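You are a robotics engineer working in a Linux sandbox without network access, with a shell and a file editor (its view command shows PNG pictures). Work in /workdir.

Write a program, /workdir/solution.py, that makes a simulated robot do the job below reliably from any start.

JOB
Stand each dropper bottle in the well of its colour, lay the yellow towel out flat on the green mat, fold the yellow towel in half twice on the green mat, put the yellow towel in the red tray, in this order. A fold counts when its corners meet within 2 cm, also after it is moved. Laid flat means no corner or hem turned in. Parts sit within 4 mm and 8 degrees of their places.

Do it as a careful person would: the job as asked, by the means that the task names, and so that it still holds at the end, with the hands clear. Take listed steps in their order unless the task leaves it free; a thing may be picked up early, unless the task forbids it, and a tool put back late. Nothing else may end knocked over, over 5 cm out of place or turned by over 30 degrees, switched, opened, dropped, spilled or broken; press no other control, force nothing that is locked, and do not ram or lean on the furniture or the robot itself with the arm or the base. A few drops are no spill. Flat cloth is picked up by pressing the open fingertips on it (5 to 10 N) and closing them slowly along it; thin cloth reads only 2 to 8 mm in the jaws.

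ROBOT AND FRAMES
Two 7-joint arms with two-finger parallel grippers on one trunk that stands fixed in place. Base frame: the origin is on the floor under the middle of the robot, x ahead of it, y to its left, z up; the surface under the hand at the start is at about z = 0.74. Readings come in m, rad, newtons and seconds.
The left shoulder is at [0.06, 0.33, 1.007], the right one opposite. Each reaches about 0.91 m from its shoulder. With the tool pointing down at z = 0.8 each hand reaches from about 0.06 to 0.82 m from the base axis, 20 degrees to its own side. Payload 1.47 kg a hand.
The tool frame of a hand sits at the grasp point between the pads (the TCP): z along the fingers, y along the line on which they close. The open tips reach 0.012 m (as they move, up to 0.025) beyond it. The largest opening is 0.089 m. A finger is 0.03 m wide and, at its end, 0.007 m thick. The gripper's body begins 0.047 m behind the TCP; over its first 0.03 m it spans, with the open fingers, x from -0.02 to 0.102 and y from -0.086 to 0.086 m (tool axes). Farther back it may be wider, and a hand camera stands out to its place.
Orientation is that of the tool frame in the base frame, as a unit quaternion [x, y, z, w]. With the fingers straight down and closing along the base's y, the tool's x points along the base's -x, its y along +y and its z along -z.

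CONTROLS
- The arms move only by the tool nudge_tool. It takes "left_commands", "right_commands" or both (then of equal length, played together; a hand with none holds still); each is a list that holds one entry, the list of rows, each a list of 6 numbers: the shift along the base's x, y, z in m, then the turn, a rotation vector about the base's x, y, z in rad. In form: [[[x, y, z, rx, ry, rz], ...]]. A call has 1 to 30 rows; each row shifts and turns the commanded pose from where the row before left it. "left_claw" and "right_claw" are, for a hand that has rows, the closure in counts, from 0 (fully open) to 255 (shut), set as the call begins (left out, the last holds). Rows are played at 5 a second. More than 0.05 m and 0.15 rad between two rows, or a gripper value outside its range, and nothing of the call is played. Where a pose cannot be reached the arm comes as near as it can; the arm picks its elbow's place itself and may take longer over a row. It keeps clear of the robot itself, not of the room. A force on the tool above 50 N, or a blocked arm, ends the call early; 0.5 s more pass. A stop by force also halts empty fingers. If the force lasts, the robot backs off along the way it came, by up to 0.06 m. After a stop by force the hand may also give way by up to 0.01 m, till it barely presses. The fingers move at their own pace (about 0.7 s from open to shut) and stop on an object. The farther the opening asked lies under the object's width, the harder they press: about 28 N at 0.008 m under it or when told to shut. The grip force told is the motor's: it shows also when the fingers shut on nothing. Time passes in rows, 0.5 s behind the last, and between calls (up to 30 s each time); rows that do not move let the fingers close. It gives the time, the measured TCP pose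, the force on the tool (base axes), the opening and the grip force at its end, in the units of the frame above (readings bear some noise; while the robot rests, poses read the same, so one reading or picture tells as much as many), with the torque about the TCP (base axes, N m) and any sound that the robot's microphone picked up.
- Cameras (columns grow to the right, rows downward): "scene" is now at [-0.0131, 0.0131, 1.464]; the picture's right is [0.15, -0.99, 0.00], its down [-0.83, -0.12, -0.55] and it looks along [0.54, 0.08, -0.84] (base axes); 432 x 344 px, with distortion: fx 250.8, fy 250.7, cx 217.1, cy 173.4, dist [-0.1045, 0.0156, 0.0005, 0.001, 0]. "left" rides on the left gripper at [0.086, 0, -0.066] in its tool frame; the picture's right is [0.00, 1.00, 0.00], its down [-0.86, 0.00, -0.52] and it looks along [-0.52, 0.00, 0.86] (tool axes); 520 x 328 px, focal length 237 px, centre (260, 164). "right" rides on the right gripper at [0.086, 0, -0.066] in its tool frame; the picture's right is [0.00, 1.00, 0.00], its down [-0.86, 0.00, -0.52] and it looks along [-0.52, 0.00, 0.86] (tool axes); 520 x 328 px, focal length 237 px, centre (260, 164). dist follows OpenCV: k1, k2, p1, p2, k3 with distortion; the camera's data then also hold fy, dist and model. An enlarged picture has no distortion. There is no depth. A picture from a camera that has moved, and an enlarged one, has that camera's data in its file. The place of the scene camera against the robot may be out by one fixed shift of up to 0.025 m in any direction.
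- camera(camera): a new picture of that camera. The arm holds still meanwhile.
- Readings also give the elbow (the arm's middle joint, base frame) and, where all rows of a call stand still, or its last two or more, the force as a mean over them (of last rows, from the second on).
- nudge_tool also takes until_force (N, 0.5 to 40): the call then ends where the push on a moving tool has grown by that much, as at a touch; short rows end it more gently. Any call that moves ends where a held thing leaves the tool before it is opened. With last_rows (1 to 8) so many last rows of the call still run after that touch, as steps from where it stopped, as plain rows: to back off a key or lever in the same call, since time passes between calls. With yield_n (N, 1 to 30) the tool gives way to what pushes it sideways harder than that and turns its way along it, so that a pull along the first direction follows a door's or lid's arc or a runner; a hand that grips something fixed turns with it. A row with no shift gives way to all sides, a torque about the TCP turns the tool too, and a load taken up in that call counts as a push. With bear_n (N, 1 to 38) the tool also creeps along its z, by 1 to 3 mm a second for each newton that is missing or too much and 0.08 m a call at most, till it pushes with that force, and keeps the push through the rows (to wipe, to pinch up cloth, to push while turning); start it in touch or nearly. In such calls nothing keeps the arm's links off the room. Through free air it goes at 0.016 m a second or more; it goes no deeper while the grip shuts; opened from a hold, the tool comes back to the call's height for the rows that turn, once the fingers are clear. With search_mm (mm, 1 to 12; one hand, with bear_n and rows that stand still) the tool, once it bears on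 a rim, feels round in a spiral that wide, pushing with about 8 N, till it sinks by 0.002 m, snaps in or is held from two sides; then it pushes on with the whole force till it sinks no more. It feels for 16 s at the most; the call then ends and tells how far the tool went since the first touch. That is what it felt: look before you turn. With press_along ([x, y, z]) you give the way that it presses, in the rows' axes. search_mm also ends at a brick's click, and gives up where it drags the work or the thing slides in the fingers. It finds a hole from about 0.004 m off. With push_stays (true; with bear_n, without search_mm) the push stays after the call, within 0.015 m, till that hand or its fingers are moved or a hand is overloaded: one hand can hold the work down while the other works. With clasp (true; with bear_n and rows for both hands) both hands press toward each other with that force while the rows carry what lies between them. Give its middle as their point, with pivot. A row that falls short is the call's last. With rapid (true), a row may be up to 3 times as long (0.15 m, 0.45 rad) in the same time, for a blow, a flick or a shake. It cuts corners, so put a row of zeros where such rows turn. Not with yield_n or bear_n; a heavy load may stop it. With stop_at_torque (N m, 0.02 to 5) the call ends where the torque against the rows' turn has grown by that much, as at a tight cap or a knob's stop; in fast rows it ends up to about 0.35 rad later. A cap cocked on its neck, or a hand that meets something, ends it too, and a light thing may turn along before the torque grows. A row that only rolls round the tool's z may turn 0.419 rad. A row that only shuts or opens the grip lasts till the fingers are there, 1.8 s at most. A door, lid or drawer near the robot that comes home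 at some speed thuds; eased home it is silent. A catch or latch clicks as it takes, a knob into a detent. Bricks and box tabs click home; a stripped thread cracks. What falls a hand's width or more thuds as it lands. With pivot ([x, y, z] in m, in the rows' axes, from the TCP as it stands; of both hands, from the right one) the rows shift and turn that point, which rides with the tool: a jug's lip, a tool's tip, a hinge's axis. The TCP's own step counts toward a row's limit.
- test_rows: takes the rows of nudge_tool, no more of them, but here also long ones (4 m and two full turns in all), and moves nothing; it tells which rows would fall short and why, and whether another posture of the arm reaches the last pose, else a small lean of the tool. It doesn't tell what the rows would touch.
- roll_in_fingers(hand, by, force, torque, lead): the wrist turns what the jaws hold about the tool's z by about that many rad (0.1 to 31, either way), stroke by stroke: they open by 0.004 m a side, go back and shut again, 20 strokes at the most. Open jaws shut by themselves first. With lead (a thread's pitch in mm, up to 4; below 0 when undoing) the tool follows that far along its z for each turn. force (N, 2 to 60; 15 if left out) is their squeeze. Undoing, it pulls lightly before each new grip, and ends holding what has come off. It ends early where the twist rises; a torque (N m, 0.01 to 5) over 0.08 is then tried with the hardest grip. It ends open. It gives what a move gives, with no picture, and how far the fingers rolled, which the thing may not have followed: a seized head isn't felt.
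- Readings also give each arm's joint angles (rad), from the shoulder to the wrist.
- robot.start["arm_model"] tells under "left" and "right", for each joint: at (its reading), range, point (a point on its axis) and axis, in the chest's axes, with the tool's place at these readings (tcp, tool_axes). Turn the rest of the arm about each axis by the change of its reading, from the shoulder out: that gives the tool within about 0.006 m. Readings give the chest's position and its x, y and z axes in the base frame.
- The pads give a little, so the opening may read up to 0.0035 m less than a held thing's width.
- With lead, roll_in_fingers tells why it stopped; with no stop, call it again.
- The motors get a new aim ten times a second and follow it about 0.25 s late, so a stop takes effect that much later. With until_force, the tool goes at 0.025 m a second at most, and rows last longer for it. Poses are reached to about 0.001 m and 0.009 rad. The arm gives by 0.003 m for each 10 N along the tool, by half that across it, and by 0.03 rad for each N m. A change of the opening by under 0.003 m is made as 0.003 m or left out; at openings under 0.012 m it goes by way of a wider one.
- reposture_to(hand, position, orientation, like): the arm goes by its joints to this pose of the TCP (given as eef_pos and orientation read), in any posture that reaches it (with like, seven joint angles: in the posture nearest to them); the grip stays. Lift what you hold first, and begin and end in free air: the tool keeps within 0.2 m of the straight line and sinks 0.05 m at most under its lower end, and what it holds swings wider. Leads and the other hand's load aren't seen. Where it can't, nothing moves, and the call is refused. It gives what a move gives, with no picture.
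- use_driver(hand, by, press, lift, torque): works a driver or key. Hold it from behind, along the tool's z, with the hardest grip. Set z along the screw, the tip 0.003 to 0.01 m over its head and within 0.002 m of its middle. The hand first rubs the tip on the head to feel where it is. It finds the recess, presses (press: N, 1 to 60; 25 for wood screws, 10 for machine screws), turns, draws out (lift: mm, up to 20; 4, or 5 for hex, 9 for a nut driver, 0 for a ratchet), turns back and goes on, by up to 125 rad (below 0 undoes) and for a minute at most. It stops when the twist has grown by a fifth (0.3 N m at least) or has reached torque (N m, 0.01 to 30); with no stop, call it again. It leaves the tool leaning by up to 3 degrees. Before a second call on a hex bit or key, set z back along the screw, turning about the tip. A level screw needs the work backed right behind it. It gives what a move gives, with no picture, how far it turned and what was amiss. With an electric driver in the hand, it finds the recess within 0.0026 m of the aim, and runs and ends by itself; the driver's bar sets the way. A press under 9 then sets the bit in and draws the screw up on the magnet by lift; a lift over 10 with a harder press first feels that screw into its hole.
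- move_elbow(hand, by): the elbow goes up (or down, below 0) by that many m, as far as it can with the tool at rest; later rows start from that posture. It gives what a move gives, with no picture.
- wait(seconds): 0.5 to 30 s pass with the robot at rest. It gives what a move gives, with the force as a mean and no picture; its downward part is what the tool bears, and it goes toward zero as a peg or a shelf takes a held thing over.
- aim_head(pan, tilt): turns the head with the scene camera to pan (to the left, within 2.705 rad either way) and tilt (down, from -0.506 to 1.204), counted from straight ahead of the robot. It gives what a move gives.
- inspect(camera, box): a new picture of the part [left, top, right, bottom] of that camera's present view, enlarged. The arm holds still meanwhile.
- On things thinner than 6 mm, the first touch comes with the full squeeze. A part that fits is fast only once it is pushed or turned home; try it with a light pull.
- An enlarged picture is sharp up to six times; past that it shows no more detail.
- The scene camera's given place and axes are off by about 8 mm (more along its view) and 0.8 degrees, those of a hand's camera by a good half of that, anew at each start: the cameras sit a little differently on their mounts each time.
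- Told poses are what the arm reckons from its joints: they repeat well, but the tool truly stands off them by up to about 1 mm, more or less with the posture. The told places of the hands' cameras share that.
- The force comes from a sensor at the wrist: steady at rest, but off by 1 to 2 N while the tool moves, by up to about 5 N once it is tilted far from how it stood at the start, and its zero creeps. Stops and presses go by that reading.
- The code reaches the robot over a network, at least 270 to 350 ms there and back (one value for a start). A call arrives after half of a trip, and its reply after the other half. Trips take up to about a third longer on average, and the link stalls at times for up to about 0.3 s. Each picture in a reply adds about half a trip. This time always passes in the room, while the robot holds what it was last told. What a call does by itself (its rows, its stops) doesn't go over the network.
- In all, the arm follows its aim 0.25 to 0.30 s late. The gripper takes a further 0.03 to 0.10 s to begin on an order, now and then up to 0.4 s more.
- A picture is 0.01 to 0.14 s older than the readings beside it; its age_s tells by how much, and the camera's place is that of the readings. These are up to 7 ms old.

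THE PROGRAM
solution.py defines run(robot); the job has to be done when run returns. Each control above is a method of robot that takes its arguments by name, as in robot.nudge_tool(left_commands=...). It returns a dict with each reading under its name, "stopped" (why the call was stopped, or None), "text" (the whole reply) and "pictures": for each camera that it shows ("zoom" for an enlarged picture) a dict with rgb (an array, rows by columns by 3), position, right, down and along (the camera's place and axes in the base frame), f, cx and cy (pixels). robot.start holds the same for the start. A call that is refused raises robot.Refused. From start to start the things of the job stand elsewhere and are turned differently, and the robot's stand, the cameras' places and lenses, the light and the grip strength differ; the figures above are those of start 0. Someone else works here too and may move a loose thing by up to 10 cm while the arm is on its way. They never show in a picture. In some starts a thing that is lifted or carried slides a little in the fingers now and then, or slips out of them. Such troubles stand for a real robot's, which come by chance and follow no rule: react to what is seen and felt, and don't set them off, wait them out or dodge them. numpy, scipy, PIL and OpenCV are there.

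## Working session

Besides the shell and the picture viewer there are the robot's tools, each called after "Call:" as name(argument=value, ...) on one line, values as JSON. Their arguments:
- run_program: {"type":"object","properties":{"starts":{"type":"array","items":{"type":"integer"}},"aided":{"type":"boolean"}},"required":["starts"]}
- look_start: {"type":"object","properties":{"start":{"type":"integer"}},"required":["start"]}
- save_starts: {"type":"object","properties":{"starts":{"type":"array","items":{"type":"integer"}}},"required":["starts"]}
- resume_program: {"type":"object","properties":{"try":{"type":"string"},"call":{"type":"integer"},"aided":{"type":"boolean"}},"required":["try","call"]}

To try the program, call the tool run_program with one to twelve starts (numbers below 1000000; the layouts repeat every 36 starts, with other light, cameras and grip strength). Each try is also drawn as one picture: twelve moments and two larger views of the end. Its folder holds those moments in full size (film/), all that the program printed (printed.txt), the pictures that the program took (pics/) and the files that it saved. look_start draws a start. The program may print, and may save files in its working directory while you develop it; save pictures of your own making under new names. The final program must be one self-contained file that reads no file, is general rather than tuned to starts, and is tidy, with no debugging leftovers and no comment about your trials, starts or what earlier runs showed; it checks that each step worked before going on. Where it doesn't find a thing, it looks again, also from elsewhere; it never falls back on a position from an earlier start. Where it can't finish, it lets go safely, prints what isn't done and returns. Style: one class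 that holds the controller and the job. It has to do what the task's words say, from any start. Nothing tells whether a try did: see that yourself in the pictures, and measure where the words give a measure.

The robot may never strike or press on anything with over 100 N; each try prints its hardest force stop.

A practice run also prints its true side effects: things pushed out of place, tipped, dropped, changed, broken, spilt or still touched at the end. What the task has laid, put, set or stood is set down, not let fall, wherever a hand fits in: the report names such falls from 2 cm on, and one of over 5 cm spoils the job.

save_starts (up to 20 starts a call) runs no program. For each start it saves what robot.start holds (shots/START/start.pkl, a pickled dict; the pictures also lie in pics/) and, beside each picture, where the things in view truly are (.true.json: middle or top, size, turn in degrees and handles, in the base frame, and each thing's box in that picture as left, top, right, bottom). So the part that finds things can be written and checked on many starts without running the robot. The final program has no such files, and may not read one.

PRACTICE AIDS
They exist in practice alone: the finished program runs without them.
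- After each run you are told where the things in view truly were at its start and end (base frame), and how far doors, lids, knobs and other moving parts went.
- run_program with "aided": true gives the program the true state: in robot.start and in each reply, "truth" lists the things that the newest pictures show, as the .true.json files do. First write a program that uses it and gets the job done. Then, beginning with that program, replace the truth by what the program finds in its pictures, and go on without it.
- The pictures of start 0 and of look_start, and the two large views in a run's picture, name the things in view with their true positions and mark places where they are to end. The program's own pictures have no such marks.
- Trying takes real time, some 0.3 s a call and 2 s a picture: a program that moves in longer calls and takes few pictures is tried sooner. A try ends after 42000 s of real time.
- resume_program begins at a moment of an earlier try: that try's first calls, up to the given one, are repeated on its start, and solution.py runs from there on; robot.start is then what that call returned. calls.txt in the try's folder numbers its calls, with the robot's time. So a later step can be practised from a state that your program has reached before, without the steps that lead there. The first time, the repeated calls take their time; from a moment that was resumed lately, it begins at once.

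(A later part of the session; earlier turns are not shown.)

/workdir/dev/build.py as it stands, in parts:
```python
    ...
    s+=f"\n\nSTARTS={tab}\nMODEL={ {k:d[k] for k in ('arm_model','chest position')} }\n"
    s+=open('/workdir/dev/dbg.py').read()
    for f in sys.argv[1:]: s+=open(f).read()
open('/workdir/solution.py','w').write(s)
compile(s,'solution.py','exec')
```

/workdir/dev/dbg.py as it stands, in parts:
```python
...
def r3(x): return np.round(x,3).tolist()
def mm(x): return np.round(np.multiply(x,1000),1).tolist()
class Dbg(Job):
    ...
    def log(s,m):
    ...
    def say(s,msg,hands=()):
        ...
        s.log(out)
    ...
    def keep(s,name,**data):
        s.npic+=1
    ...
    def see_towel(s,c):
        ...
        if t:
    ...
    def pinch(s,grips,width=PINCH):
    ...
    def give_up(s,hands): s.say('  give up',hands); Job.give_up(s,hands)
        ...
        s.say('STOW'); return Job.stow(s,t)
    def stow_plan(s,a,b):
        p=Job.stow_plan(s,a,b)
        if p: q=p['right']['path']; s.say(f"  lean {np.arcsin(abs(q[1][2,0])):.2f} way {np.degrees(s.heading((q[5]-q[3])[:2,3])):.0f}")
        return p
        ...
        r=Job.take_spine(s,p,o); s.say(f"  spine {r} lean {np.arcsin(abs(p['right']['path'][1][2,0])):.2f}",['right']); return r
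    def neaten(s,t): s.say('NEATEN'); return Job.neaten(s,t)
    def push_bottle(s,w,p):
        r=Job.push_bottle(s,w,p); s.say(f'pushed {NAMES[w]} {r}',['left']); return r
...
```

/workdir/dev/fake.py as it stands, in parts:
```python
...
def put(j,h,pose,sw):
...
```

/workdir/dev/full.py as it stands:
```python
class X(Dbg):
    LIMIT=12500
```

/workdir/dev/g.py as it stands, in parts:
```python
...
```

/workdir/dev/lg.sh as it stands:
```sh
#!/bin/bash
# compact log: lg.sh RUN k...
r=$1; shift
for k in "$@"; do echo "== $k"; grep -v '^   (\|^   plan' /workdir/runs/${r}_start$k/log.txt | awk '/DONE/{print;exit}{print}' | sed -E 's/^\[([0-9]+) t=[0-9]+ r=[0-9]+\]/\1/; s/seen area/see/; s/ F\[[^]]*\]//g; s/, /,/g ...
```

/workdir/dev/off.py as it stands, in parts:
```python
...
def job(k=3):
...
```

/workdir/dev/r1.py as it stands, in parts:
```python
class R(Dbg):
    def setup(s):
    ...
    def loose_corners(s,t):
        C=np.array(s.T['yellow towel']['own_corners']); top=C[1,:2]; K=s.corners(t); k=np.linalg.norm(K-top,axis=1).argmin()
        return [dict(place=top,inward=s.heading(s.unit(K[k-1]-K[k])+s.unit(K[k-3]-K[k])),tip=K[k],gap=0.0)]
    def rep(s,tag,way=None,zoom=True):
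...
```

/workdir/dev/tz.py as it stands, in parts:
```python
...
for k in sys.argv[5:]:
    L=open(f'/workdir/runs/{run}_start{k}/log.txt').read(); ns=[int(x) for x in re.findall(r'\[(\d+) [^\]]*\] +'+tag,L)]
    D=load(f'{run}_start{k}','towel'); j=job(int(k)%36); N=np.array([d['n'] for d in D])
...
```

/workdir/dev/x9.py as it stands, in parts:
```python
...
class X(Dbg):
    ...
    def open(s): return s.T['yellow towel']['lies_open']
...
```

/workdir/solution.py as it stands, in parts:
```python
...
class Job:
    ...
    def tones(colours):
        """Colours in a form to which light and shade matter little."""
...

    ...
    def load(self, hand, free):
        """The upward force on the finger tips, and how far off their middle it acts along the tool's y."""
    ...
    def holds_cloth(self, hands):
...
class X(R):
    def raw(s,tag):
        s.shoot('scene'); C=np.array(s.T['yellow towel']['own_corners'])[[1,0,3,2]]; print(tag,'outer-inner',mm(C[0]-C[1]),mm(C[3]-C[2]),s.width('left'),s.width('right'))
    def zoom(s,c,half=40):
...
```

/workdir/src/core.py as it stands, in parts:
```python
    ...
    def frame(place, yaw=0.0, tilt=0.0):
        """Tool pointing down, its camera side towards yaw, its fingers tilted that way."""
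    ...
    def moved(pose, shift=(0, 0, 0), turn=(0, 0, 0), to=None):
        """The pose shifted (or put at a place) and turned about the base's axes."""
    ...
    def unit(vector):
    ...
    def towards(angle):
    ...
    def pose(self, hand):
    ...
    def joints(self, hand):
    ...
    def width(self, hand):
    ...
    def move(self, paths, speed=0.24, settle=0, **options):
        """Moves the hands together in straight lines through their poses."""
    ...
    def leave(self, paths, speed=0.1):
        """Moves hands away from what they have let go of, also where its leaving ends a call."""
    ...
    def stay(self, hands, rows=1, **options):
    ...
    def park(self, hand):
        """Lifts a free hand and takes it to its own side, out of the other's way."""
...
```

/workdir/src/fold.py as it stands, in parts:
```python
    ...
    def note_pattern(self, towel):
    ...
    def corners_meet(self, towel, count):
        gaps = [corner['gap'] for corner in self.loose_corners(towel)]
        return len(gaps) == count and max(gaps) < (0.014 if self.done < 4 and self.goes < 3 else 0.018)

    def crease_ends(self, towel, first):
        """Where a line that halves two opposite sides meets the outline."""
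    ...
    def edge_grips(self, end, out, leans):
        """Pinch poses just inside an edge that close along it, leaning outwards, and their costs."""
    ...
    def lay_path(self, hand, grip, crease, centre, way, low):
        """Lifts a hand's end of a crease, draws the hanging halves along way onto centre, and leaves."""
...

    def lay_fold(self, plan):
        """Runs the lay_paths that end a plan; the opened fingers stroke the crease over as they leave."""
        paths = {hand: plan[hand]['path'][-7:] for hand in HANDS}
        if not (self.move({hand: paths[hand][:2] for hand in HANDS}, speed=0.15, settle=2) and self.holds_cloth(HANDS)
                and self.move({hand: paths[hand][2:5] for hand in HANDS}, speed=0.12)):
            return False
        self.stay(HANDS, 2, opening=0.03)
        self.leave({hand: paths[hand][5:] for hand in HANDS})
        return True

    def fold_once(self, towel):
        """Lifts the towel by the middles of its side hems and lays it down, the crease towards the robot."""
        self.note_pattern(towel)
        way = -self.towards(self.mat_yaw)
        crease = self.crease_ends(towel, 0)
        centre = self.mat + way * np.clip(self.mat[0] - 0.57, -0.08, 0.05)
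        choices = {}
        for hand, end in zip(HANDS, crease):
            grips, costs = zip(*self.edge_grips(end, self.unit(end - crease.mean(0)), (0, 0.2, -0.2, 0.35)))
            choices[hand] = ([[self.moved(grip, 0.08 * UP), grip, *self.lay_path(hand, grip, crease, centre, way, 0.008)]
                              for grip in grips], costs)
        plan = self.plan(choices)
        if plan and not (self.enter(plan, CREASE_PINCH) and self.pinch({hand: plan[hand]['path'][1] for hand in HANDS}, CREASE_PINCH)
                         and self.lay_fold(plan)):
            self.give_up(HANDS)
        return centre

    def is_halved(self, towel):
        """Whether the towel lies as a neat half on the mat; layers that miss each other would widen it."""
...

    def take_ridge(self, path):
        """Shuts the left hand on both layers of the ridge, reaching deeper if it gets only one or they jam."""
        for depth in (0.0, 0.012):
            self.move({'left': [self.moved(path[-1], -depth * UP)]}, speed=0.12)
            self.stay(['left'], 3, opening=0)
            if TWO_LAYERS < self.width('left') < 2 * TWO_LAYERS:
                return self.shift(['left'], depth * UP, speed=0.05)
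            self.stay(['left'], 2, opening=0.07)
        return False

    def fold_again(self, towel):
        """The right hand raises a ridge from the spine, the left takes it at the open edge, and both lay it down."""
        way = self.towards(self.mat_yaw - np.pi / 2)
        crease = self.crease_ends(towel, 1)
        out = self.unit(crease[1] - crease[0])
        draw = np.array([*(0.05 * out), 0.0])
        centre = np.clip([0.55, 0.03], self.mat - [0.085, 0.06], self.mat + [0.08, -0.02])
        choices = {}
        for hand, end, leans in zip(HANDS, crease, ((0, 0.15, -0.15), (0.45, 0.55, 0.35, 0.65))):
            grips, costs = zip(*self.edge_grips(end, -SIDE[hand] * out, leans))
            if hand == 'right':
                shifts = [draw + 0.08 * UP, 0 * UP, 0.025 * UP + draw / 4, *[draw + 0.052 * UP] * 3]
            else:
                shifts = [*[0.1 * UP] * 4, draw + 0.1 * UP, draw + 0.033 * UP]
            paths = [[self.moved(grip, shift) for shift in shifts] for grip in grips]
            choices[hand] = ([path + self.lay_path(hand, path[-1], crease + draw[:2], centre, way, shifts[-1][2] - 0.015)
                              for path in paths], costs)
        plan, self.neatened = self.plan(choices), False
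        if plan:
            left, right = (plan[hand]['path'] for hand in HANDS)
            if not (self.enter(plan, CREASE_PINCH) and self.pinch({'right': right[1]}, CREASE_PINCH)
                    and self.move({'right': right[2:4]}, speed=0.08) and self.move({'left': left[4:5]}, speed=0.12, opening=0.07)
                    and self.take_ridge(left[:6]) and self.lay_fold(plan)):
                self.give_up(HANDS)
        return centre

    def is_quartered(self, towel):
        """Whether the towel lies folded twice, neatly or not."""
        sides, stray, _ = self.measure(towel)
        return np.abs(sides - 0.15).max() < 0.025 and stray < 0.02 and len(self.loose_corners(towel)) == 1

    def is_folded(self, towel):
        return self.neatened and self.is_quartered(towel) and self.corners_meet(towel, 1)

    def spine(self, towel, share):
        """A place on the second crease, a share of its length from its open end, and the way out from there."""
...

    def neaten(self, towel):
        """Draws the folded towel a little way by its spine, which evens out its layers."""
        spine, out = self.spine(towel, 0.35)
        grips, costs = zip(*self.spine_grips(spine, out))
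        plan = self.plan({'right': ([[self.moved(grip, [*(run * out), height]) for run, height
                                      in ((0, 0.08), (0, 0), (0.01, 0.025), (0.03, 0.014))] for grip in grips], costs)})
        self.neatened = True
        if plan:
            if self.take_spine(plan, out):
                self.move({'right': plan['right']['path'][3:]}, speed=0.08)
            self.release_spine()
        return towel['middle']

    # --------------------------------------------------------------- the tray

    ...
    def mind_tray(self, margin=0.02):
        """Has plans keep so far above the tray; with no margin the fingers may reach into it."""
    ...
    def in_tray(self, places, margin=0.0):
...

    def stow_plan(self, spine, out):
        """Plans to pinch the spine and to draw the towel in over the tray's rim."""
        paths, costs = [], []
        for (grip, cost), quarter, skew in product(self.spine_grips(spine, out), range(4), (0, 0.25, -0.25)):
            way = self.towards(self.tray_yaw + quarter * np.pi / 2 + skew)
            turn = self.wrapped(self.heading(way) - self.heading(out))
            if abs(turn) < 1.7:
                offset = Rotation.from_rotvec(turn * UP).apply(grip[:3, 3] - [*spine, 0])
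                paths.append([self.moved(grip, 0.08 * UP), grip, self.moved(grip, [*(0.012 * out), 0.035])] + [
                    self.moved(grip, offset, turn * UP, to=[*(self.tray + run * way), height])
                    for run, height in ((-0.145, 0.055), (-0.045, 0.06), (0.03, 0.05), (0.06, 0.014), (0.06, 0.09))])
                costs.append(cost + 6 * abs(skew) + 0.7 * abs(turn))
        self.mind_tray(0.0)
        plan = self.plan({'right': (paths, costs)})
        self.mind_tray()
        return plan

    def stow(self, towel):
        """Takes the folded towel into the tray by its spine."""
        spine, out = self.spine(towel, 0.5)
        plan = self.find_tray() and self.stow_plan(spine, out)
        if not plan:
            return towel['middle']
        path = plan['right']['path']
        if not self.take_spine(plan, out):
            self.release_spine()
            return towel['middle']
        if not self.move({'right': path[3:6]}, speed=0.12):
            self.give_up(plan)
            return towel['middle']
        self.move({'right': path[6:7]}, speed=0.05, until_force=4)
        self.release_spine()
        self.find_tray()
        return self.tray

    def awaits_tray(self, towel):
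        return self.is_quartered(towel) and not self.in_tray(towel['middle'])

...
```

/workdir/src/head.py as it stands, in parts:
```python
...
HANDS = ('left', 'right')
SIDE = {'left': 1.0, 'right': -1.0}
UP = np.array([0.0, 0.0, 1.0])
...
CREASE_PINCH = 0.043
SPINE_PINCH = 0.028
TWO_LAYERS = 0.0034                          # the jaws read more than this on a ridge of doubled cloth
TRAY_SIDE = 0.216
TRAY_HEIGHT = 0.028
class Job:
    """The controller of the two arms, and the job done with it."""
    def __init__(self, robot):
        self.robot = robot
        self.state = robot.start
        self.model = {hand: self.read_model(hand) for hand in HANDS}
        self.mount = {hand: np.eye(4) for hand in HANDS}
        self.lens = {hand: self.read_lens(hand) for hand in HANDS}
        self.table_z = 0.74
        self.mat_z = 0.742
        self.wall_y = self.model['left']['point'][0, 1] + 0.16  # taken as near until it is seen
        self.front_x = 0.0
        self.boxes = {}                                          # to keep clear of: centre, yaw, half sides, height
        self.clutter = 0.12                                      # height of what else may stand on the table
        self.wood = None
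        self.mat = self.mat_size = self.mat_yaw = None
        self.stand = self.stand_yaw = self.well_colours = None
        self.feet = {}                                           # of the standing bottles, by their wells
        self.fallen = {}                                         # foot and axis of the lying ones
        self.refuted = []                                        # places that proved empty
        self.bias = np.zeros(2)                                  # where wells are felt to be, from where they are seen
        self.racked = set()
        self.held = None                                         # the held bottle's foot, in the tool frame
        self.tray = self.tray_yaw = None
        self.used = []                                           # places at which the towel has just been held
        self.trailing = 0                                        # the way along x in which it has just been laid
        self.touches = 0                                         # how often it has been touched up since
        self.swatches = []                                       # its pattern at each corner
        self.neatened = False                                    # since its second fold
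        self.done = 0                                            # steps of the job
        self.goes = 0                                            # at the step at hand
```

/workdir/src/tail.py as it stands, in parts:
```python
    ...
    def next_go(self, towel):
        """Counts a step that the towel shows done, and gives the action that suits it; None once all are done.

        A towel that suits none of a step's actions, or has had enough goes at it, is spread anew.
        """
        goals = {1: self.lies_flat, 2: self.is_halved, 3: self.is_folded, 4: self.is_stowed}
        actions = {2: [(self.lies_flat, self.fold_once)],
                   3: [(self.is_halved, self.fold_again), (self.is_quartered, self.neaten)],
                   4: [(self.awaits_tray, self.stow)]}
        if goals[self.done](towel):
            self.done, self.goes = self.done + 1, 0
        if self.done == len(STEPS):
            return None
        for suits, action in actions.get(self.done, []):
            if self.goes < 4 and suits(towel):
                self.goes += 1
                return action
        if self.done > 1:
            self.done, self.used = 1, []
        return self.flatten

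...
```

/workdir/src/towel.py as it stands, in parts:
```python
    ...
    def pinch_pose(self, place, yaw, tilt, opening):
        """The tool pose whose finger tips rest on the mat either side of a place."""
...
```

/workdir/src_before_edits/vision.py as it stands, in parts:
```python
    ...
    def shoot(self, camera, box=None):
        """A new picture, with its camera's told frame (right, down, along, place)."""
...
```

View /workdir/dev/v.png

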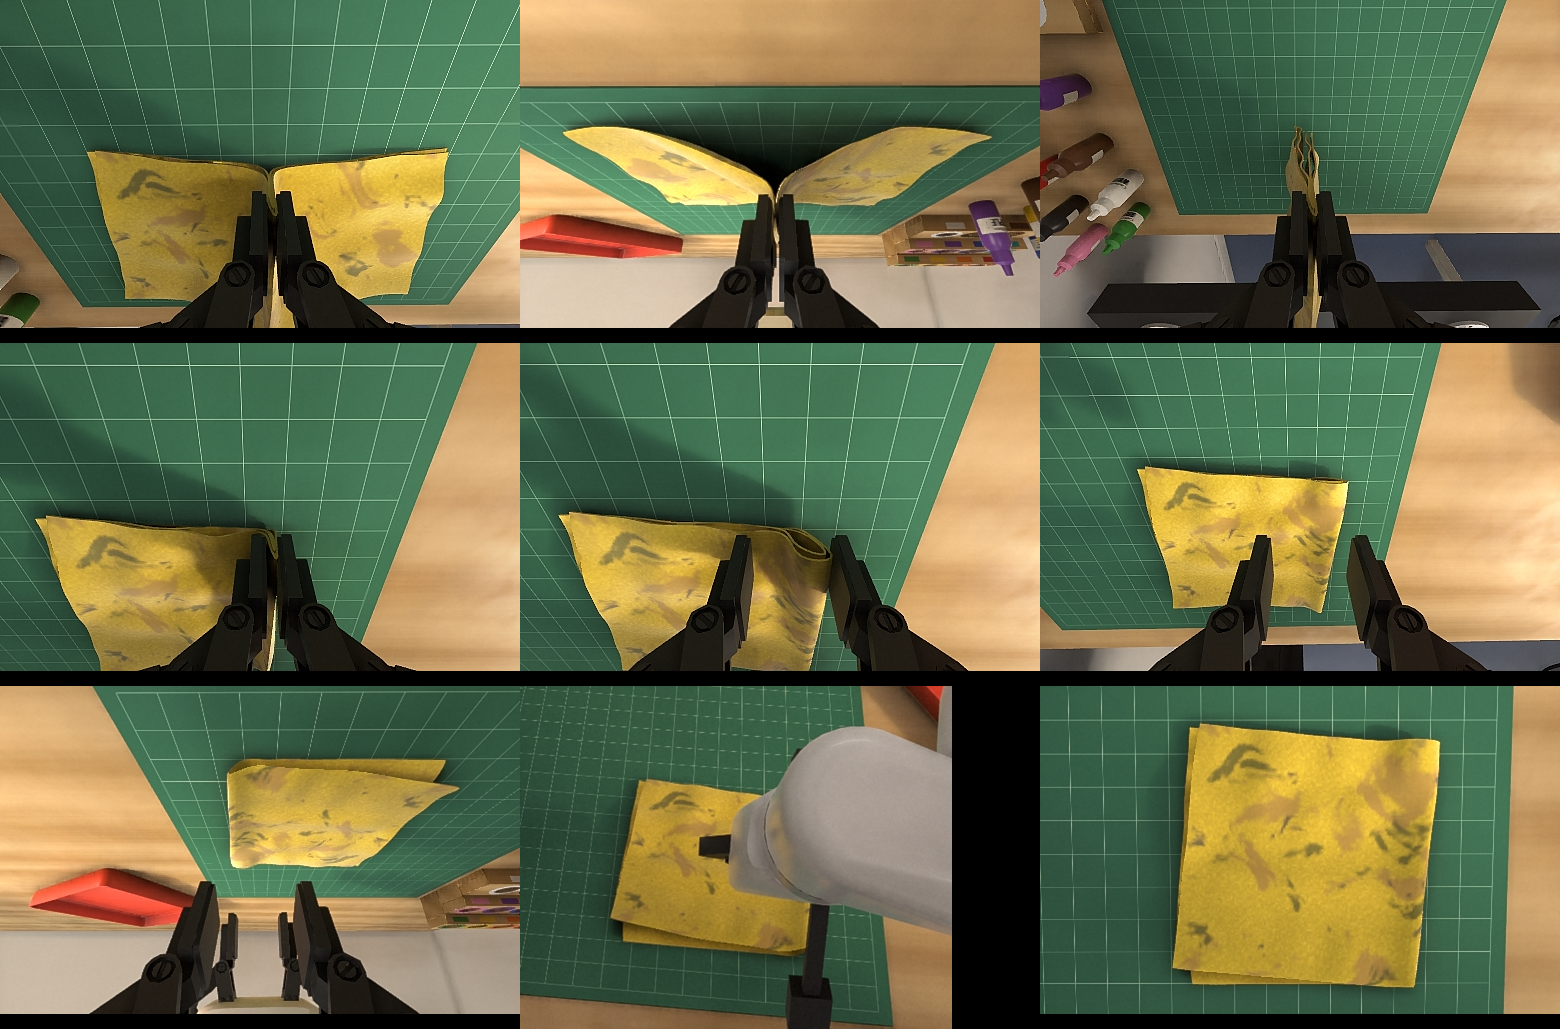

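```bash
cd /workdir; W=120 dev/lg.sh 037 54 | grep "see \|SLIDE\|SPREAD" | sed -n '16,33p' | sed 's/gaps.*//'; python3 - <<'EOF'
import numpy as np,re
for k in (20,26,28,32,49,41):
    J={}
    for l in open(f'runs/037_start{k}/joints.txt'):
        c=eval(l,{'np':np}); J[c[0]]=c
    o=[]
    for l in open(f'runs/037_start{k}/log.txt'):
        m=re.match(r'\[(\d+).*  spine ',l)
        if m: n=int(m[1]); o.append((round(J[n-1][2]['right_width']*1e4),round(J[n][2]['right_width']*1e4)))
    print(k,o)
EOF
grep -h "ridge " runs/028_start*/log.txt runs/029_start*/log.txt | sed -E 's/F\[[^]]*\]//g; s/\[[0-9.-]+, [0-9.-]+, [0-9.-]+\]//g; s/\[[0-9]+ t=[0-9]+ r=[0-9]+\]//; s/  +/ /g' | tr '\n' ';'
```

```text
440 SLIDE True [0.052,0.002]
445 see 0.0853 at [-0.037,0.007] [281,290,294,273] s14.4 b2.52 | open 0.96 
454 SLIDE True [-0.051,0.0]
461 see 0.0853 at [-0.085,0.006] [281,286,295,277] s12.0 b2.55 | open 0.97 
462 SPREAD d4 a3 apart 0.295 way 1.0
491 see 0.0813 at [-0.034,0.025] [277,286,257,288] s10.0 b2.46 | open 0.91 
500 SLIDE True [0.06,0.0]
507 see 0.0858 at [0.01,0.024] [276,291,285,289] s10.2 b2.34 | open 0.96 
514 SLIDE True [-0.047,-0.029]
520 see 0.0873 at [-0.042,0.004] [287,283,286,296] s7.9 b2.44 | open 0.98 
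527 SLIDE True [0.052,-0.005]
532 see 0.0861 at [0.008,0.004] [280,293,286,294] s7.8 b2.34 | open 0.96 
539 SLIDE True [-0.06,0.0]
544 see 0.0877 at [-0.049,0.004] [289,284,286,295] s6.9 b2.39 | open 0.99 
551 SLIDE True [-0.043,0.0]
558 see 0.0873 at [-0.086,0.005] [284,287,286,294] s8.3 b2.38 | open 1.0 
559 SPREAD c2 b6 apart 0.287 way -1.0
593 see 0.0828 at [-0.071,-0.006] [280,279,288,294] s17.2 b1.92 | open 0.93 
20 [(45, 20), (67, 20), (104, 25)]
26 [(65, 47), (45, 35)]
28 [(68, 40), (92, 16), (52, 0), (0, 0), (32, 0)]
32 [(29, 26), (29, 26), (0, 0)]
49 [(25, 21), (29, 25), (36, 21)]
41 [(65, 29), (29, 23)]
 ridge True calls 6 | l w0.0042 | r w0.0027; ridge True calls 3 | l w0.0048 | r w0.0028; ridge True calls 3 | l w0.0041 | r w0.0041; ridge True calls 3 | l w0.0048 | r w0.004; ridge True calls 3 | l w0.004 | r w0.004; ridge True calls 3 | l w0.004 | r w0.0032; ridge True calls 3 | l w0.0041 | r w0.0032; ridge True calls 3 | l w0.0039 | r w0.0028; ridge True calls 3 | l w0.0036 | r w0.0032; ridge True calls 3 | l w0.0108 | r w0.0028; ridge True calls 3 | l w0.0044 | r w0.0029; ridge True calls 3 | l w0.0097 | r w0.0036;
```

```bash
cd /workdir; python3 - <<'EOF'
def sub(f,a,b,cnt=1):
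    s=open(f).read(); assert s.count(a)==1,(f,a,s.count(a)); open(f,'w').write(s.replace(a,b))
def cut(f,start,end,new=''):
    s=open(f).read(); i=s.index(start); j=s.index(end,i) if end else len(s); open(f,'w').write(s[:i]+new+s[j:])
F='src/fold.py'
cut(F,"    def take_ridge(self","    def is_quartered(",'''    def take_ridge(self, path):
        """Shuts the left hand on the ridge by its faces, once more if its layers have not nested."""
        self.move({'left': path[:1]}, speed=0.12, opening=0.08)
        self.move({'left': path[1:]}, speed=0.12)
        for opening in (0.03, 0):
            self.stay(['left'], 3, opening=opening)
        if not NESTED[0] < self.width('left') < NESTED[1]:
            for opening in (0.03, 0):
                self.stay(['left'], 3, opening=opening)
        return self.holds_cloth(HANDS)

    def fold_again(self, towel):
        """The right hand raises a ridge from the spine, the left takes it farther along, and both lay it down."""
        way = self.towards(self.mat_yaw - np.pi / 2)
        crease = self.crease_ends(towel, 1)
        out = self.unit(crease[1] - crease[0])
        draw = np.array([*(0.05 * out), 0.0])
        centre = np.clip([0.55, 0.03], self.mat - [0.085, 0.06], self.mat + [0.08, -0.02])
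        choices = {}
        for hand, end, leans in zip(HANDS, (crease[0] + self.RIDGE * out, crease[1]), ((0, 0.15, 0.3, 0.45), (0.45, 0.55, 0.35, 0.65))):
            grips, costs = zip(*self.edge_grips(end, -SIDE[hand] * out, leans))
            if hand == 'right':
                shifts = [draw + 0.08 * UP, 0 * UP, 0.025 * UP + draw / 4, *[draw + 0.052 * UP] * 3]
            else:
                shifts = [*[0.1 * UP - self.RIDGE * draw / 0.05] * 4, draw + 0.1 * UP, draw + 0.021 * UP]
            paths = [[self.moved(grip, shift) for shift in shifts] for grip in grips]
            choices[hand] = ([path + self.lay_path(hand, path[-1], crease + draw[:2], centre, way, shifts[-1][2] - 0.015)
                              for path in paths], costs)
        plan = self.plan(choices)
        if plan:
            left, right = (plan[hand]['path'] for hand in HANDS)
            if not (self.enter(plan, CREASE_PINCH) and self.pinch({'right': right[1]}, CREASE_PINCH)
                    and self.move({'right': right[2:4]}, speed=0.08) and self.take_ridge(left[4:6]) and self.lay_fold(plan, 0.05)):
                self.give_up(HANDS)
        return centre

''')
sub(F,"def lay_fold(self, plan):","def lay_fold(self, plan, opening):")
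sub(F,"self.stay(HANDS, 2, opening=0.03)","self.stay(HANDS, 2, opening=opening)")
sub(F,"and self.lay_fold(plan)):","and self.lay_fold(plan, 0.03)):")
sub(F,"return self.neatened and self.is_quartered(towel)","return self.is_quartered(towel)")
cut(F,"    def neaten(self","    # --------------------------------------------------------------- the tray")
sub(F,"(0.014 if self.done < 4 and self.goes < 3 else 0.018)","(0.014 if count == 2 else 0.02)")
sub(F,"self.spine(towel, 0.5)","self.spine(towel, self.SHARE)")
sub(F,"    def stow_plan(self, spine, out):","    def stow_plan(self, spine, out, middle):")
sub(F,"self.stow_plan(spine, out)","self.stow_plan(spine, out, self.spine(towel, 0.5)[0])")
sub(F,"apply(grip[:3, 3] - [*spine, 0])","apply(grip[:3, 3] - [*middle, 0])")
sub('src/head.py',"        self.neatened = False                                    # since its second fold\n","") if 'neatened' in open('src/head.py').read() else sub('src/core.py',"        self.neatened = False                                    # since its second fold\n","")
sub('src/head.py',"SPINE_PINCH = 0.028\n","SPINE_PINCH = 0.028\nNESTED = (0.0032, 0.007)\n")
sub('src/tail.py',"[(self.is_halved, self.fold_again), (self.is_quartered, self.neaten)]","[(self.is_halved, self.fold_again)]")
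sub('dev/dbg.py',"    def neaten(s,t): s.say('NEATEN'); return Job.neaten(s,t)\n","")
sub('dev/dbg.py',"def stow_plan(s,a,b):\n        p=Job.stow_plan(s,a,b)","def stow_plan(s,*a):\n        p=Job.stow_plan(s,*a)")
EOF
cat > dev/t11.py <<'EOF'
"offline plan check"
from fake import *
src=open('/workdir/solution.py').read(); m=types.ModuleType('x'); exec(compile(src,'x','exec'),m.__dict__)
for run,k in [('028',0),('028',1),('028',4),('028',18),('028',24),('037',41),('037',49)]:
    D=load(f'{run}_start{k}','towel'); r=job(k%36).robot; j=m.X(r); j.i=0; j.log=lambda x:None; j.state=dict(j.state)
    j.keep=lambda *a,**k:None; j.find_tray=lambda:True
    for h,p,sw in (('left',[0.33,0.3,1.08],0.7),('right',[0.33,-0.4,1.08],0.0)): put(j,h,j.frame(p),sw)
    def enter(plan,o=None): print(' ',[(h[0],round(float(v['cost']),1),round(float(np.arcsin(abs(v['path'][1][2,0]))),2)) for h,v in sorted(plan.items())],end=''); return False
    j.enter=enter; j.give_up=lambda h:None; j.release_spine=lambda:None; j.clutter=.03; seen=set(); print(k,np.round(D[0]['geo'][0],3))
    for d in D:
        j.mat,j.mat_size,j.mat_yaw,j.mat_z,j.wall_y=d['geo']; j.mount=d['mount']; t=d['towel']; t['picture']['tones']=j.tones(t['picture']['rgb']); t.setdefault('height',j.mat_z+0.002)
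        j.boxes['stand']=(np.array([*(j.mat+[.12,.275]),.74]),0.,m.STAND_HALF,m.STAND_HEIGHT)
        j.tray,j.tray_yaw=d['tray']; j.mind_tray()
        if t['area']>0.084: j.note_pattern(t); continue
        if not j.swatches: continue
        if 'h' not in seen and j.is_halved(t):
            seen.add('h')
            for j.RIDGE in (0,0.025,0.04): print(' ',j.RIDGE,end=''); m.Job.fold_again(j,t)
            print()
EOF
printf 'class X(Dbg):\n    LIMIT=12500\n' > dev/full.py; python3 dev/build.py dev/full.py; cd dev; timeout 550 python3 t11.py
```

```text
0 [0.459 0.075]
  0  [('l', 0.9, 0.15), ('r', 0.7, 0.55)]  0.025  [('l', 1.4, 0.3), ('r', 0.7, 0.55)]  0.04  [('l', 1.4, 0.3), ('r', 0.7, 0.55)]
1 [0.61  0.025]
  0  [('l', 1.1, 0.0), ('r', 0.7, 0.55)]  0.025  [('l', 1.4, 0.15), ('r', 0.7, 0.55)]  0.04  [('l', 0.9, 0.15), ('r', 0.7, 0.55)]
4 [0.66  0.125]
  0  [('l', 1.1, 0.15), ('r', 0.6, 0.55)]  0.025  [('l', 1.1, 0.15), ('r', 0.6, 0.55)]  0.04  [('l', 0.6, 0.0), ('r', 1.6, 0.65)]
18 [0.711 0.024]
  0  0.025  0.04
24 [0.51  0.125]
  0  [('l', 1.5, 0.3), ('r', 0.1, 0.45)]  0.025  [('l', 1.5, 0.3), ('r', 0.6, 0.55)]  0.04  [('l', 1.6, 0.3), ('r', 0.6, 0.55)]
41 [0.41  0.025]
  0  [('l', 0.4, 0.0), ('r', 0.9, 0.55)]  0.025  [('l', 0.9, 0.15), ('r', 0.9, 0.55)]  0.04  [('l', 1.4, 0.3), ('r', 0.9, 0.55)]
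49 [0.66  0.075]
  0  [('l', 1.5, 0.15), ('r', 0.9, 0.55)]  0.025  [('l', 1.1, 0.0), ('r', 0.9, 0.55)]  0.04  [('l', 0.5, 0.0), ('r', 1.9, 0.65)]
```

```bash
cd /workdir; sed -i 's/((0, 0.15, 0.3, 0.45), (0.45, 0.55, 0.35, 0.65))/((0, 0.15, -0.15, 0.3), (0.45, 0.55, 0.35, 0.65))/' src/fold.py; python3 dev/build.py dev/full.py; cd dev; sed -i "s/for run,k in .*/for run,k in [('028',18),('028',17)]:/" t11.py; timeout 550 python3 t11.py; cd ..
cat > dev/e.py <<'EOF'
class X(R):
    SHARE=0.8
    def raw(s,tag):
        s.shoot('scene'); C=np.array(s.T['yellow towel']['own_corners'])[[1,0,3,2]]; print(tag,'outer-inner',mm(C[0]-C[1]),mm(C[3]-C[2]),s.width('left'),s.width('right'))
    def go(s):
        s.setup(); L=s.pose('left'); s.stay(['left'],2,opening=0.08); s.leave({'left':[s.moved(L,0.06*UP)]}); s.keep('z',pic=s.shoot('left')); s.raw('open')
        g=s.moved(s.pinch_pose(np.array([0.596-0.056,0.026]),0.0,-0.3,CREASE_PINCH),0.021*UP); print(r3(L[:3,3]),r3(g[:3,3]),r3(L[:3,0]),r3(g[:3,0]))
        print(s.take_ridge([s.moved(g,0.06*UP),g])); s.keep('z',pic=s.shoot('left')); s.raw('gripped')
        crease=np.array([[0.596,0.026],[0.447,0.026]]); centre=np.array([0.55,0.005])
        print(s.lay_fold({h:dict(path=Job.lay_path(s,h,s.pose(h),crease,centre,s.way,low)) for h,low in zip(HANDS,(0.006,0.037))},0.05)); s.keep('z',pic=s.shoot('left'))
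        t=s.see_towel(np.array([.55,0.0])); s.rep('fold',zoom=False); s.keep('z',pic=t['picture']); print(s.n)
        s.park('right'); c=s.stow(t); t=s.see_towel(c); s.rep('tray',zoom=False); s.keep('z',pic=t['picture']); print(s.is_quartered(t),s.in_tray(t['outline'],-0.003),r3(t['middle']-s.tray))
EOF
python3 dev/build.py dev/g.py dev/r1.py dev/e.py
```

```text
18 [0.711 0.024]
  0  [('l', 2.1, 0.15), ('r', 1.9, 0.65)]  0.025  [('l', 2.1, 0.15), ('r', 1.9, 0.65)]  0.04
17 [0.659 0.023]
  0  [('l', 1.0, 0.0), ('r', 0.7, 0.55)]  0.025  [('l', 1.0, 0.0), ('r', 0.7, 0.55)]  0.04  [('l', 0.5, 0.0), ('r', 1.7, 0.65)]
```

Call:
resume_program(try="028_start1", call=179, aided=true)

```text
start 1: the program ran to its end; ended at 488 s after 46 calls; force stops 0; side effects: none; picture: runs/039_start1/film.png
truly, at the start (base frame, m): red dropper bottle middle [0.519, 0.328, 0.778], turned -107.0 degrees; orange dropper bottle middle [0.546, 0.418, 0.778], turned -169.0 degrees; yellow dropper bottle middle [0.623, 0.335, 0.778], turned -80.0 degrees; green dropper bottle middle [0.442, 0.255, 0.778], turned 98.0 degrees; teal dropper bottle middle [0.433, 0.43, 0.778], turned 172.0 degrees; blue dropper bottle middle [0.733, 0.437, 0.778], turned -58.0 degrees; purple dropper bottle middle [0.613, 0.261, 0.778], turned -118.0 degrees; pink dropper bottle middle [0.402, 0.333, 0.778], turned -119.0 degrees; brown dropper bottle middle [0.547, 0.265, 0.778], turned -115.0 degrees; black dropper bottle middle [0.455, 0.337, 0.778], turned -101.0 degrees; white dropper bottle middle [0.496, 0.246, 0.778], turned 82.0 degrees; yellow towel middle [0.51, -0.241, 0.759], its own corners [[0.429, -0.307, 0.741], [0.498, -0.282, 0.741], [0.526, -0.274, 0.786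], [0.436, -0.213, 0.749]], 21% lying open; green mat top [0.61, 0.025, 0.742], turned -90.0 degrees; red tray top [0.794, -0.308, 0.744], turned -61.0 degrees
truly, at the end (base frame, m): red dropper bottle middle [0.519, 0.328, 0.778], turned -107.0 degrees; orange dropper bottle middle [0.546, 0.418, 0.778], turned -169.0 degrees; yellow dropper bottle middle [0.623, 0.335, 0.778], turned -80.0 degrees; green dropper bottle middle [0.442, 0.255, 0.778], turned 98.0 degrees; teal dropper bottle middle [0.433, 0.43, 0.778], turned 172.0 degrees; blue dropper bottle middle [0.733, 0.437, 0.778], turned -58.0 degrees; purple dropper bottle middle [0.613, 0.261, 0.778], turned -118.0 degrees; pink dropper bottle middle [0.402, 0.333, 0.778], turned -119.0 degrees; brown dropper bottle middle [0.547, 0.265, 0.778], turned -115.0 degrees; black dropper bottle middle [0.455, 0.337, 0.778], turned -101.0 degrees; white dropper bottle middle [0.496, 0.246, 0.778], turned 82.0 degrees; yellow towel middle [0.785, -0.307, 0.748], its own corners [[0.796, -0.205, 0.75], [0.8, -0.209, 0.751], [0.797, -0.211, 0.745], [0.788, -0.208, 0.748]], 27% lying open; green mat top [0.61, 0.025, 0.742], turned -90.0 degrees; red tray top [0.794, -0.308, 0.744], turned -61.0 degrees; red tray middle [0.794, -0.308, 0.754], turned -61.0 degrees
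open outer-inner [0.0, -6.0, 0.0] [-2.0, 0.0, 2.0] 0.0796 0.0028
[0.583, 0.026, 0.798] [0.533, 0.026, 0.79] [1.0, -0.004, 0.0] [0.955, 0.0, -0.296]
True
gripped outer-inner [-1.0, -6.0, 1.0] [-3.0, 0.0, 2.0] 0.0037 0.0028
True
fold t461 gap 13 short[6,1,-1,8] across[5,4,-5,0] z[6,6,3,1] top 0.756 at[614,57] w0.0888
24
tray t847 gap 12 short[3,-2,2,5] across[8,4,-4,5] z[9,8,6,3] top 0.759 at[792,-206] w0.0883
True True [-0.012, -0.003]
```

```bash
cd /workdir && ls src dev runs | head -150 && wc -l src/*.py && cat dev/full.py && cat dev/x11.py
```

```text
dev:
a.png
b1.py
b10.py
b11.py
b12.py
b2.py
b3.py
b4.py
b5.py
b6.py
b7.py
b8.py
b9.py
bb.py
bl.py
build.py
cal.py
dbg.py
e.py
e1.py
e2.py
e3.py
fake.py
full.py
g.py
geo.py
gv.py
jj.py
kin.py
lg.sh
lib.py
m0.png
m1.png
m2.png
montage.py
off.py
ov.py
r1.py
sq.py
src_026
src_027
src_028
src_028b
src_028c
src_029
t.py
t1.py
t11.py
t2.py
tb.py
tc.py
tf.py
tf.txt
ti.py
tile.py
tl.py
tm.py
tn.py
tp.py
tq.py
tq2.py
tt.py
tu.py
tu2.py
tu3.py
tv.py
tw.py
tx.py
ty.py
tz.py
v.png
w.py
x1.py
x10.py
x11.py
x2.py
x3.py
x4.py
x5.py
x6.py
x7.py
x8.py
x9.py
z.py

runs:
003_start0
004_start0
004_start11
004_start3
004_start9
005_start0
005_start11
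005_start18
005_start3
005_start9
006_start0
006_start11
006_start18
006_start3
007_start1
007_start18
007_start23
007_start5
007_start6
008_start11
008_start18
008_start23
008_start3
008_start5
008_start6
009_start6
010_start6
011_start6
012_start6
013_start6
014_start6
015_start6
016_start6
017_start6
018_start6
019_start6
020_start6
021_start6
022_start6
023_start6
024_start6
025_start6
026_start10
026_start12
026_start14
026_start16
026_start17
026_start18
026_start2
026_start23
026_start4
026_start5
026_start7
026_start8
027_start0
027_start1
027_start13
027_start14
027_start17
027_start18
027_start21
027_start24
027_start3
   556 src/bottles.py
   369 src/core.py
   241 src/fold.py
   106 src/head.py
   123 src/survey.py
    57 src/tail.py
   403 src/towel.py
    89 src/vision.py
  1944 total
class X(Dbg):
    LIMIT=12500
BOTTLES={33:'wall drop',14:'stand drop',13:'stand wall',21:'drop stand'}
ORDER=[3,22,15,19,25,27,29,35,33,14,13,21]
KINDS={'A':(0.008,0.043,0.1),'B':(0.002,0.026,0.12),'V':(0.008,0.04,0.1)}
COMBOS=['As','Bp','Vp','Bs','Ap','Vs']
class X(Dbg):
    LIMIT=8500
    drop=None; knocks=None; repairs=0; nlay=7
    def loose_corners(s,t):
        if 'lc' not in t: t['lc']=Job.loose_corners(s,t)
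        return t['lc']
    # ---- bottles
    def rack_bottle(s,w,plan):
        if s.knocks is None:
            F=s.feet; s.knocks={}
            for kind in BOTTLES[s.k].split():
                free=[v for v in F if v not in s.knocks]
                if kind=='wall': v=sorted(free,key=lambda v:-F[v][1])[1]
                elif kind=='stand': v=min(free,key=lambda v:np.linalg.norm(F[v]-s.stand+[0.12,0,0]))
                else: v=min(free,key=lambda v:np.linalg.norm(F[v]-s.stand+[0.17,-0.06,0]))
                s.knocks[v]=kind
        kind=s.knocks.pop(w,None)
        if kind in ('wall','stand'):
            s.enter(plan,CAP_OPENING); g=plan['left']['path'][1]; s.move({'left':[s.moved(g,0.03*UP),g]},speed=0.1)
            c=s.unit(g[:3,1]*[1,1,0]); c*=np.sign(c@([0.3,1,0] if kind=='wall' else [1,0.1,0]))
            if s.hand_room([s.moved(g,0.05*c)],CAP_OPENING,w)[0]<0.002: c=-c
            s.move({'left':[s.moved(g,0.048*c)]},speed=0.025,until_force=5); s.leave({'left':[s.moved(s.pose('left'),0.1*UP)]}); s.say(f'KNOCKED {NAMES[w]} {r3(c)}'); return False
        s.drop=w if kind else None
        return Dbg.rack_bottle(s,w,plan)
    def move(s,paths,*a,**k):
        if s.drop is not None and s.holds_bottle():
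            s.drop=None; p=s.pose('left')
            Job.move(s,{'left':[s.moved(p,0.05*UP),s.moved(p,0.06*UP,[0.15,0.2,0])]}); s.stay(['left'],opening=0.032); s.stay(['left'],opening=0.01); s.say('DROPPED'); return False
        return Job.move(s,paths,*a,**k)
    # ---- fold 2 lay
    def lay_path(s,hand,grip,crease,centre,way,low):
        path=Job.lay_path(s,hand,grip,crease,centre,way,low); s.nlay=7
        if low<0.01 or s.lay==0: return path
        w=np.r_[way,0]; last=s.moved(path[4],0.02*w-0.011*UP)
        if s.lay==2:
            tip=last[:3,3]+0.025*last[:3,2]; last=s.moved(last,turn=0.3*np.cross(UP,w)); last=s.moved(last,0.003*UP,to=tip-0.025*last[:3,2])
        s.nlay=8
        return path[:5]+[last,s.moved(last,(path[5]-path[4])[:3,3]+0.005*UP),s.moved(path[6],0.02*w)]
    def lay_fold(s,plan):
        paths={hand:plan[hand]['path'][-s.nlay:] for hand in HANDS}
        if not (s.move({h:paths[h][:2] for h in HANDS},speed=0.15,settle=2) and s.holds_cloth(HANDS) and s.move({h:paths[h][2:-2] for h in HANDS},speed=0.12)):
            s.say('  laid False',HANDS); return False
        s.stay(HANDS,2,opening=0.03); s.leave({h:paths[h][-2:] for h in HANDS}); s.say(f'  laid L{s.lay if s.nlay==8 else 0}'); return True
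    def fold_again(s,t):
        n=s.n; r=Dbg.fold_again(s,t)
        if s.n==n and s.lay==2: s.lay=1; r=Dbg.fold_again(s,t)
        return r
    # ---- carrying
    def spot(s,t,kind):
        if kind!='V': return s.spine(t,0.5)
        c,=s.loose_corners(t); C=s.corners(t); v=C[np.linalg.norm(C-c['place'],axis=1).argmax()]; return v,s.unit(v-t['middle'])
    def carry(s,t,combo,real):
        kind,rel=combo; inset,opening,roll=KINDS[kind]; spine,out=s.spot(t,kind); s.say(f"CARRY {combo} {'real' if real else 'mini'}")
        paths,costs=[],[]
        if real: s.find_tray()
        for grip,cost in s.straddles(spine-inset*out,out,opening):
            grip=s.moved(grip,turn=roll*np.array([-out[1],out[0],0]))
            if not real:
                paths.append([s.moved(grip,[*(a*out),h]) for a,h in ((0,0.08),(0,0),(0.005,0.04),(0.012,0.045),(0.04,0.012),(0.04,0.09))]); costs.append(cost); continue
            for quarter,skew in product(range(4),(0,0.25,-0.25)):
                way=s.towards(s.tray_yaw+quarter*np.pi/2+skew+(kind=='V')*np.pi/4); turn=s.wrapped(s.heading(way)-s.heading(out))
                if abs(turn)<1.7:
                    offset=Rotation.from_rotvec(turn*UP).apply(grip[:3,3]-[*spine,0]); e={'A':0.067,'B':0.07,'V':0.095}[kind]
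                    paths.append([s.moved(grip,0.08*UP),grip,s.moved(grip,[*(0.01*out),0.045])]+[s.moved(grip,offset,turn*UP,to=[*(s.tray+run*way),h]) for run,h in ((-0.078-e,0.055),(-0.045,0.06),(e-0.032,0.05),(e,0.014),(e,0.09))])
                    costs.append(cost+6*abs(skew)+0.7*abs(turn))
        s.mind_tray(0.0 if real else 0.02); plan=s.plan({'right':(paths,costs)}); s.mind_tray()
        if not plan or not s.enter(plan,opening): s.say('  no plan'); return None
        path=plan['right']['path']
        s.move({'right':[s.moved(path[1],0.022*UP)]},speed=0.15,settle=2); free=s.state; s.press(plan,10); off=s.load('right',free)
        s.work_finger({'right':out},np.linspace(opening-0.008,0.012,4 if opening>0.03 else 2),10); s.bear(plan,2,10,opening=0); w0=s.width('right')
        if not (s.holds_cloth(plan) and s.move({'right':path[2:3]},speed=0.1) and s.holds_cloth(plan) and s.move({'right':path[3:-2]},speed=0.12,settle=2)):
            s.say(f'  lost {w0}'); s.give_up(plan); return t['middle']
        free=s.state; s.say(f"  held {w0} {s.width('right')} off {off[1]:.3f} lean {np.arcsin(abs(path[1][2,0])):.2f}"); s.keep('grip',pic=s.shoot('right'))
        s.move({'right':path[-2:-1]},speed=0.05,until_force=4); way=s.unit((path[-2]-path[-3])[:2,3])
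        if rel=='s': s.bear(plan,5,5); s.work_finger({'right':-way},(0.018,0.03,0.042,0.054),6,free)
        else: s.stay(plan,3,opening=0.035 if kind!='B' else 0.024)
        s.leave({'right':[s.moved(s.pose('right'),0.08*UP)]})
        if real: s.find_tray()
        return s.tray if real else t['middle']+0.04*out
    def brush(s,t):
        c,=s.loose_corners(t); err=c['tip']-c['place']; err=s.unit(err)*max(np.linalg.norm(err),0.012) if np.linalg.norm(err)>0.008 else -0.015*s.towards(c['inward'])
        s.say(f'BRUSH {mm(err)}'); s.mind_tray(-0.012); ok=s.poise(['right'],[c['place']+0.04*s.towards(c['inward'])],[err],0.025); s.mind_tray()
        if ok: s.bear(['right'],4,4); s.stroke({'right':err},4)
        return t['middle']
    def neaten(s,t):
        s.repairs+=1
        return Dbg.neaten(s,t) if (s.repairs+s.i)%3 else s.brush(t)
    def true_gap(s):
        C=np.array(s.T['yellow towel']['own_corners']); return cdist(C,C).max()
    def look(s,c): s.park('right'); return s.find_towel(c)
    def mend(s,t,n):
        for _ in range(n):
            if not (t and s.is_quartered(t)) or max(s.true_gap(),s.loose_corners(t)[0]['gap'])<0.0135: break
            s.park('right'); t=s.find_towel(s.neaten(t))
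        return t
    def stow(s,t):
        for c in range(3):
            if time.time()-s.t0>s.LIMIT-1000: break
            spine,out=s.spine(t,0.5)
            if s.in_tray(spine+0.05*out,0.04): break
            s.cyc+=1; at=s.carry(t,COMBOS[s.cyc%6],False)
            if at is None: break
            t=s.mend(s.find_towel(at),2)
            if not (t and s.is_quartered(t)): return s.mat
            s.park('right')
        s.cyc+=1; at=s.carry(t,COMBOS[s.cyc%6],True)
        if at is None: at=s.carry(t,'Ap',True)
        s.mend(s.find_towel(t['middle'] if at is None else at),3); s.goes=4
        return s.tray
    def go(s):
        s.i=ORDER.index(s.k); s.lay=(1,2)[s.i%2]; s.cyc=s.i
        s.survey()
        if s.k in BOTTLES:
            if not s.rack_bottles(): return
        else:
            s.stand=np.array([*(s.mat+[.12,.275]),.74]); s.stand_yaw=0.
            s.boxes['zone']=(s.mat+[-0.015,0.335],0.,np.array([0.205,0.14]),0.09)
        while True:
            s.done=1; s.treat_towel(); s.say(f'DONE {s.done}'); s.lay=3-s.lay if s.lay else 1
            if s.done<5 or time.time()-s.t0>s.LIMIT-600: return
```

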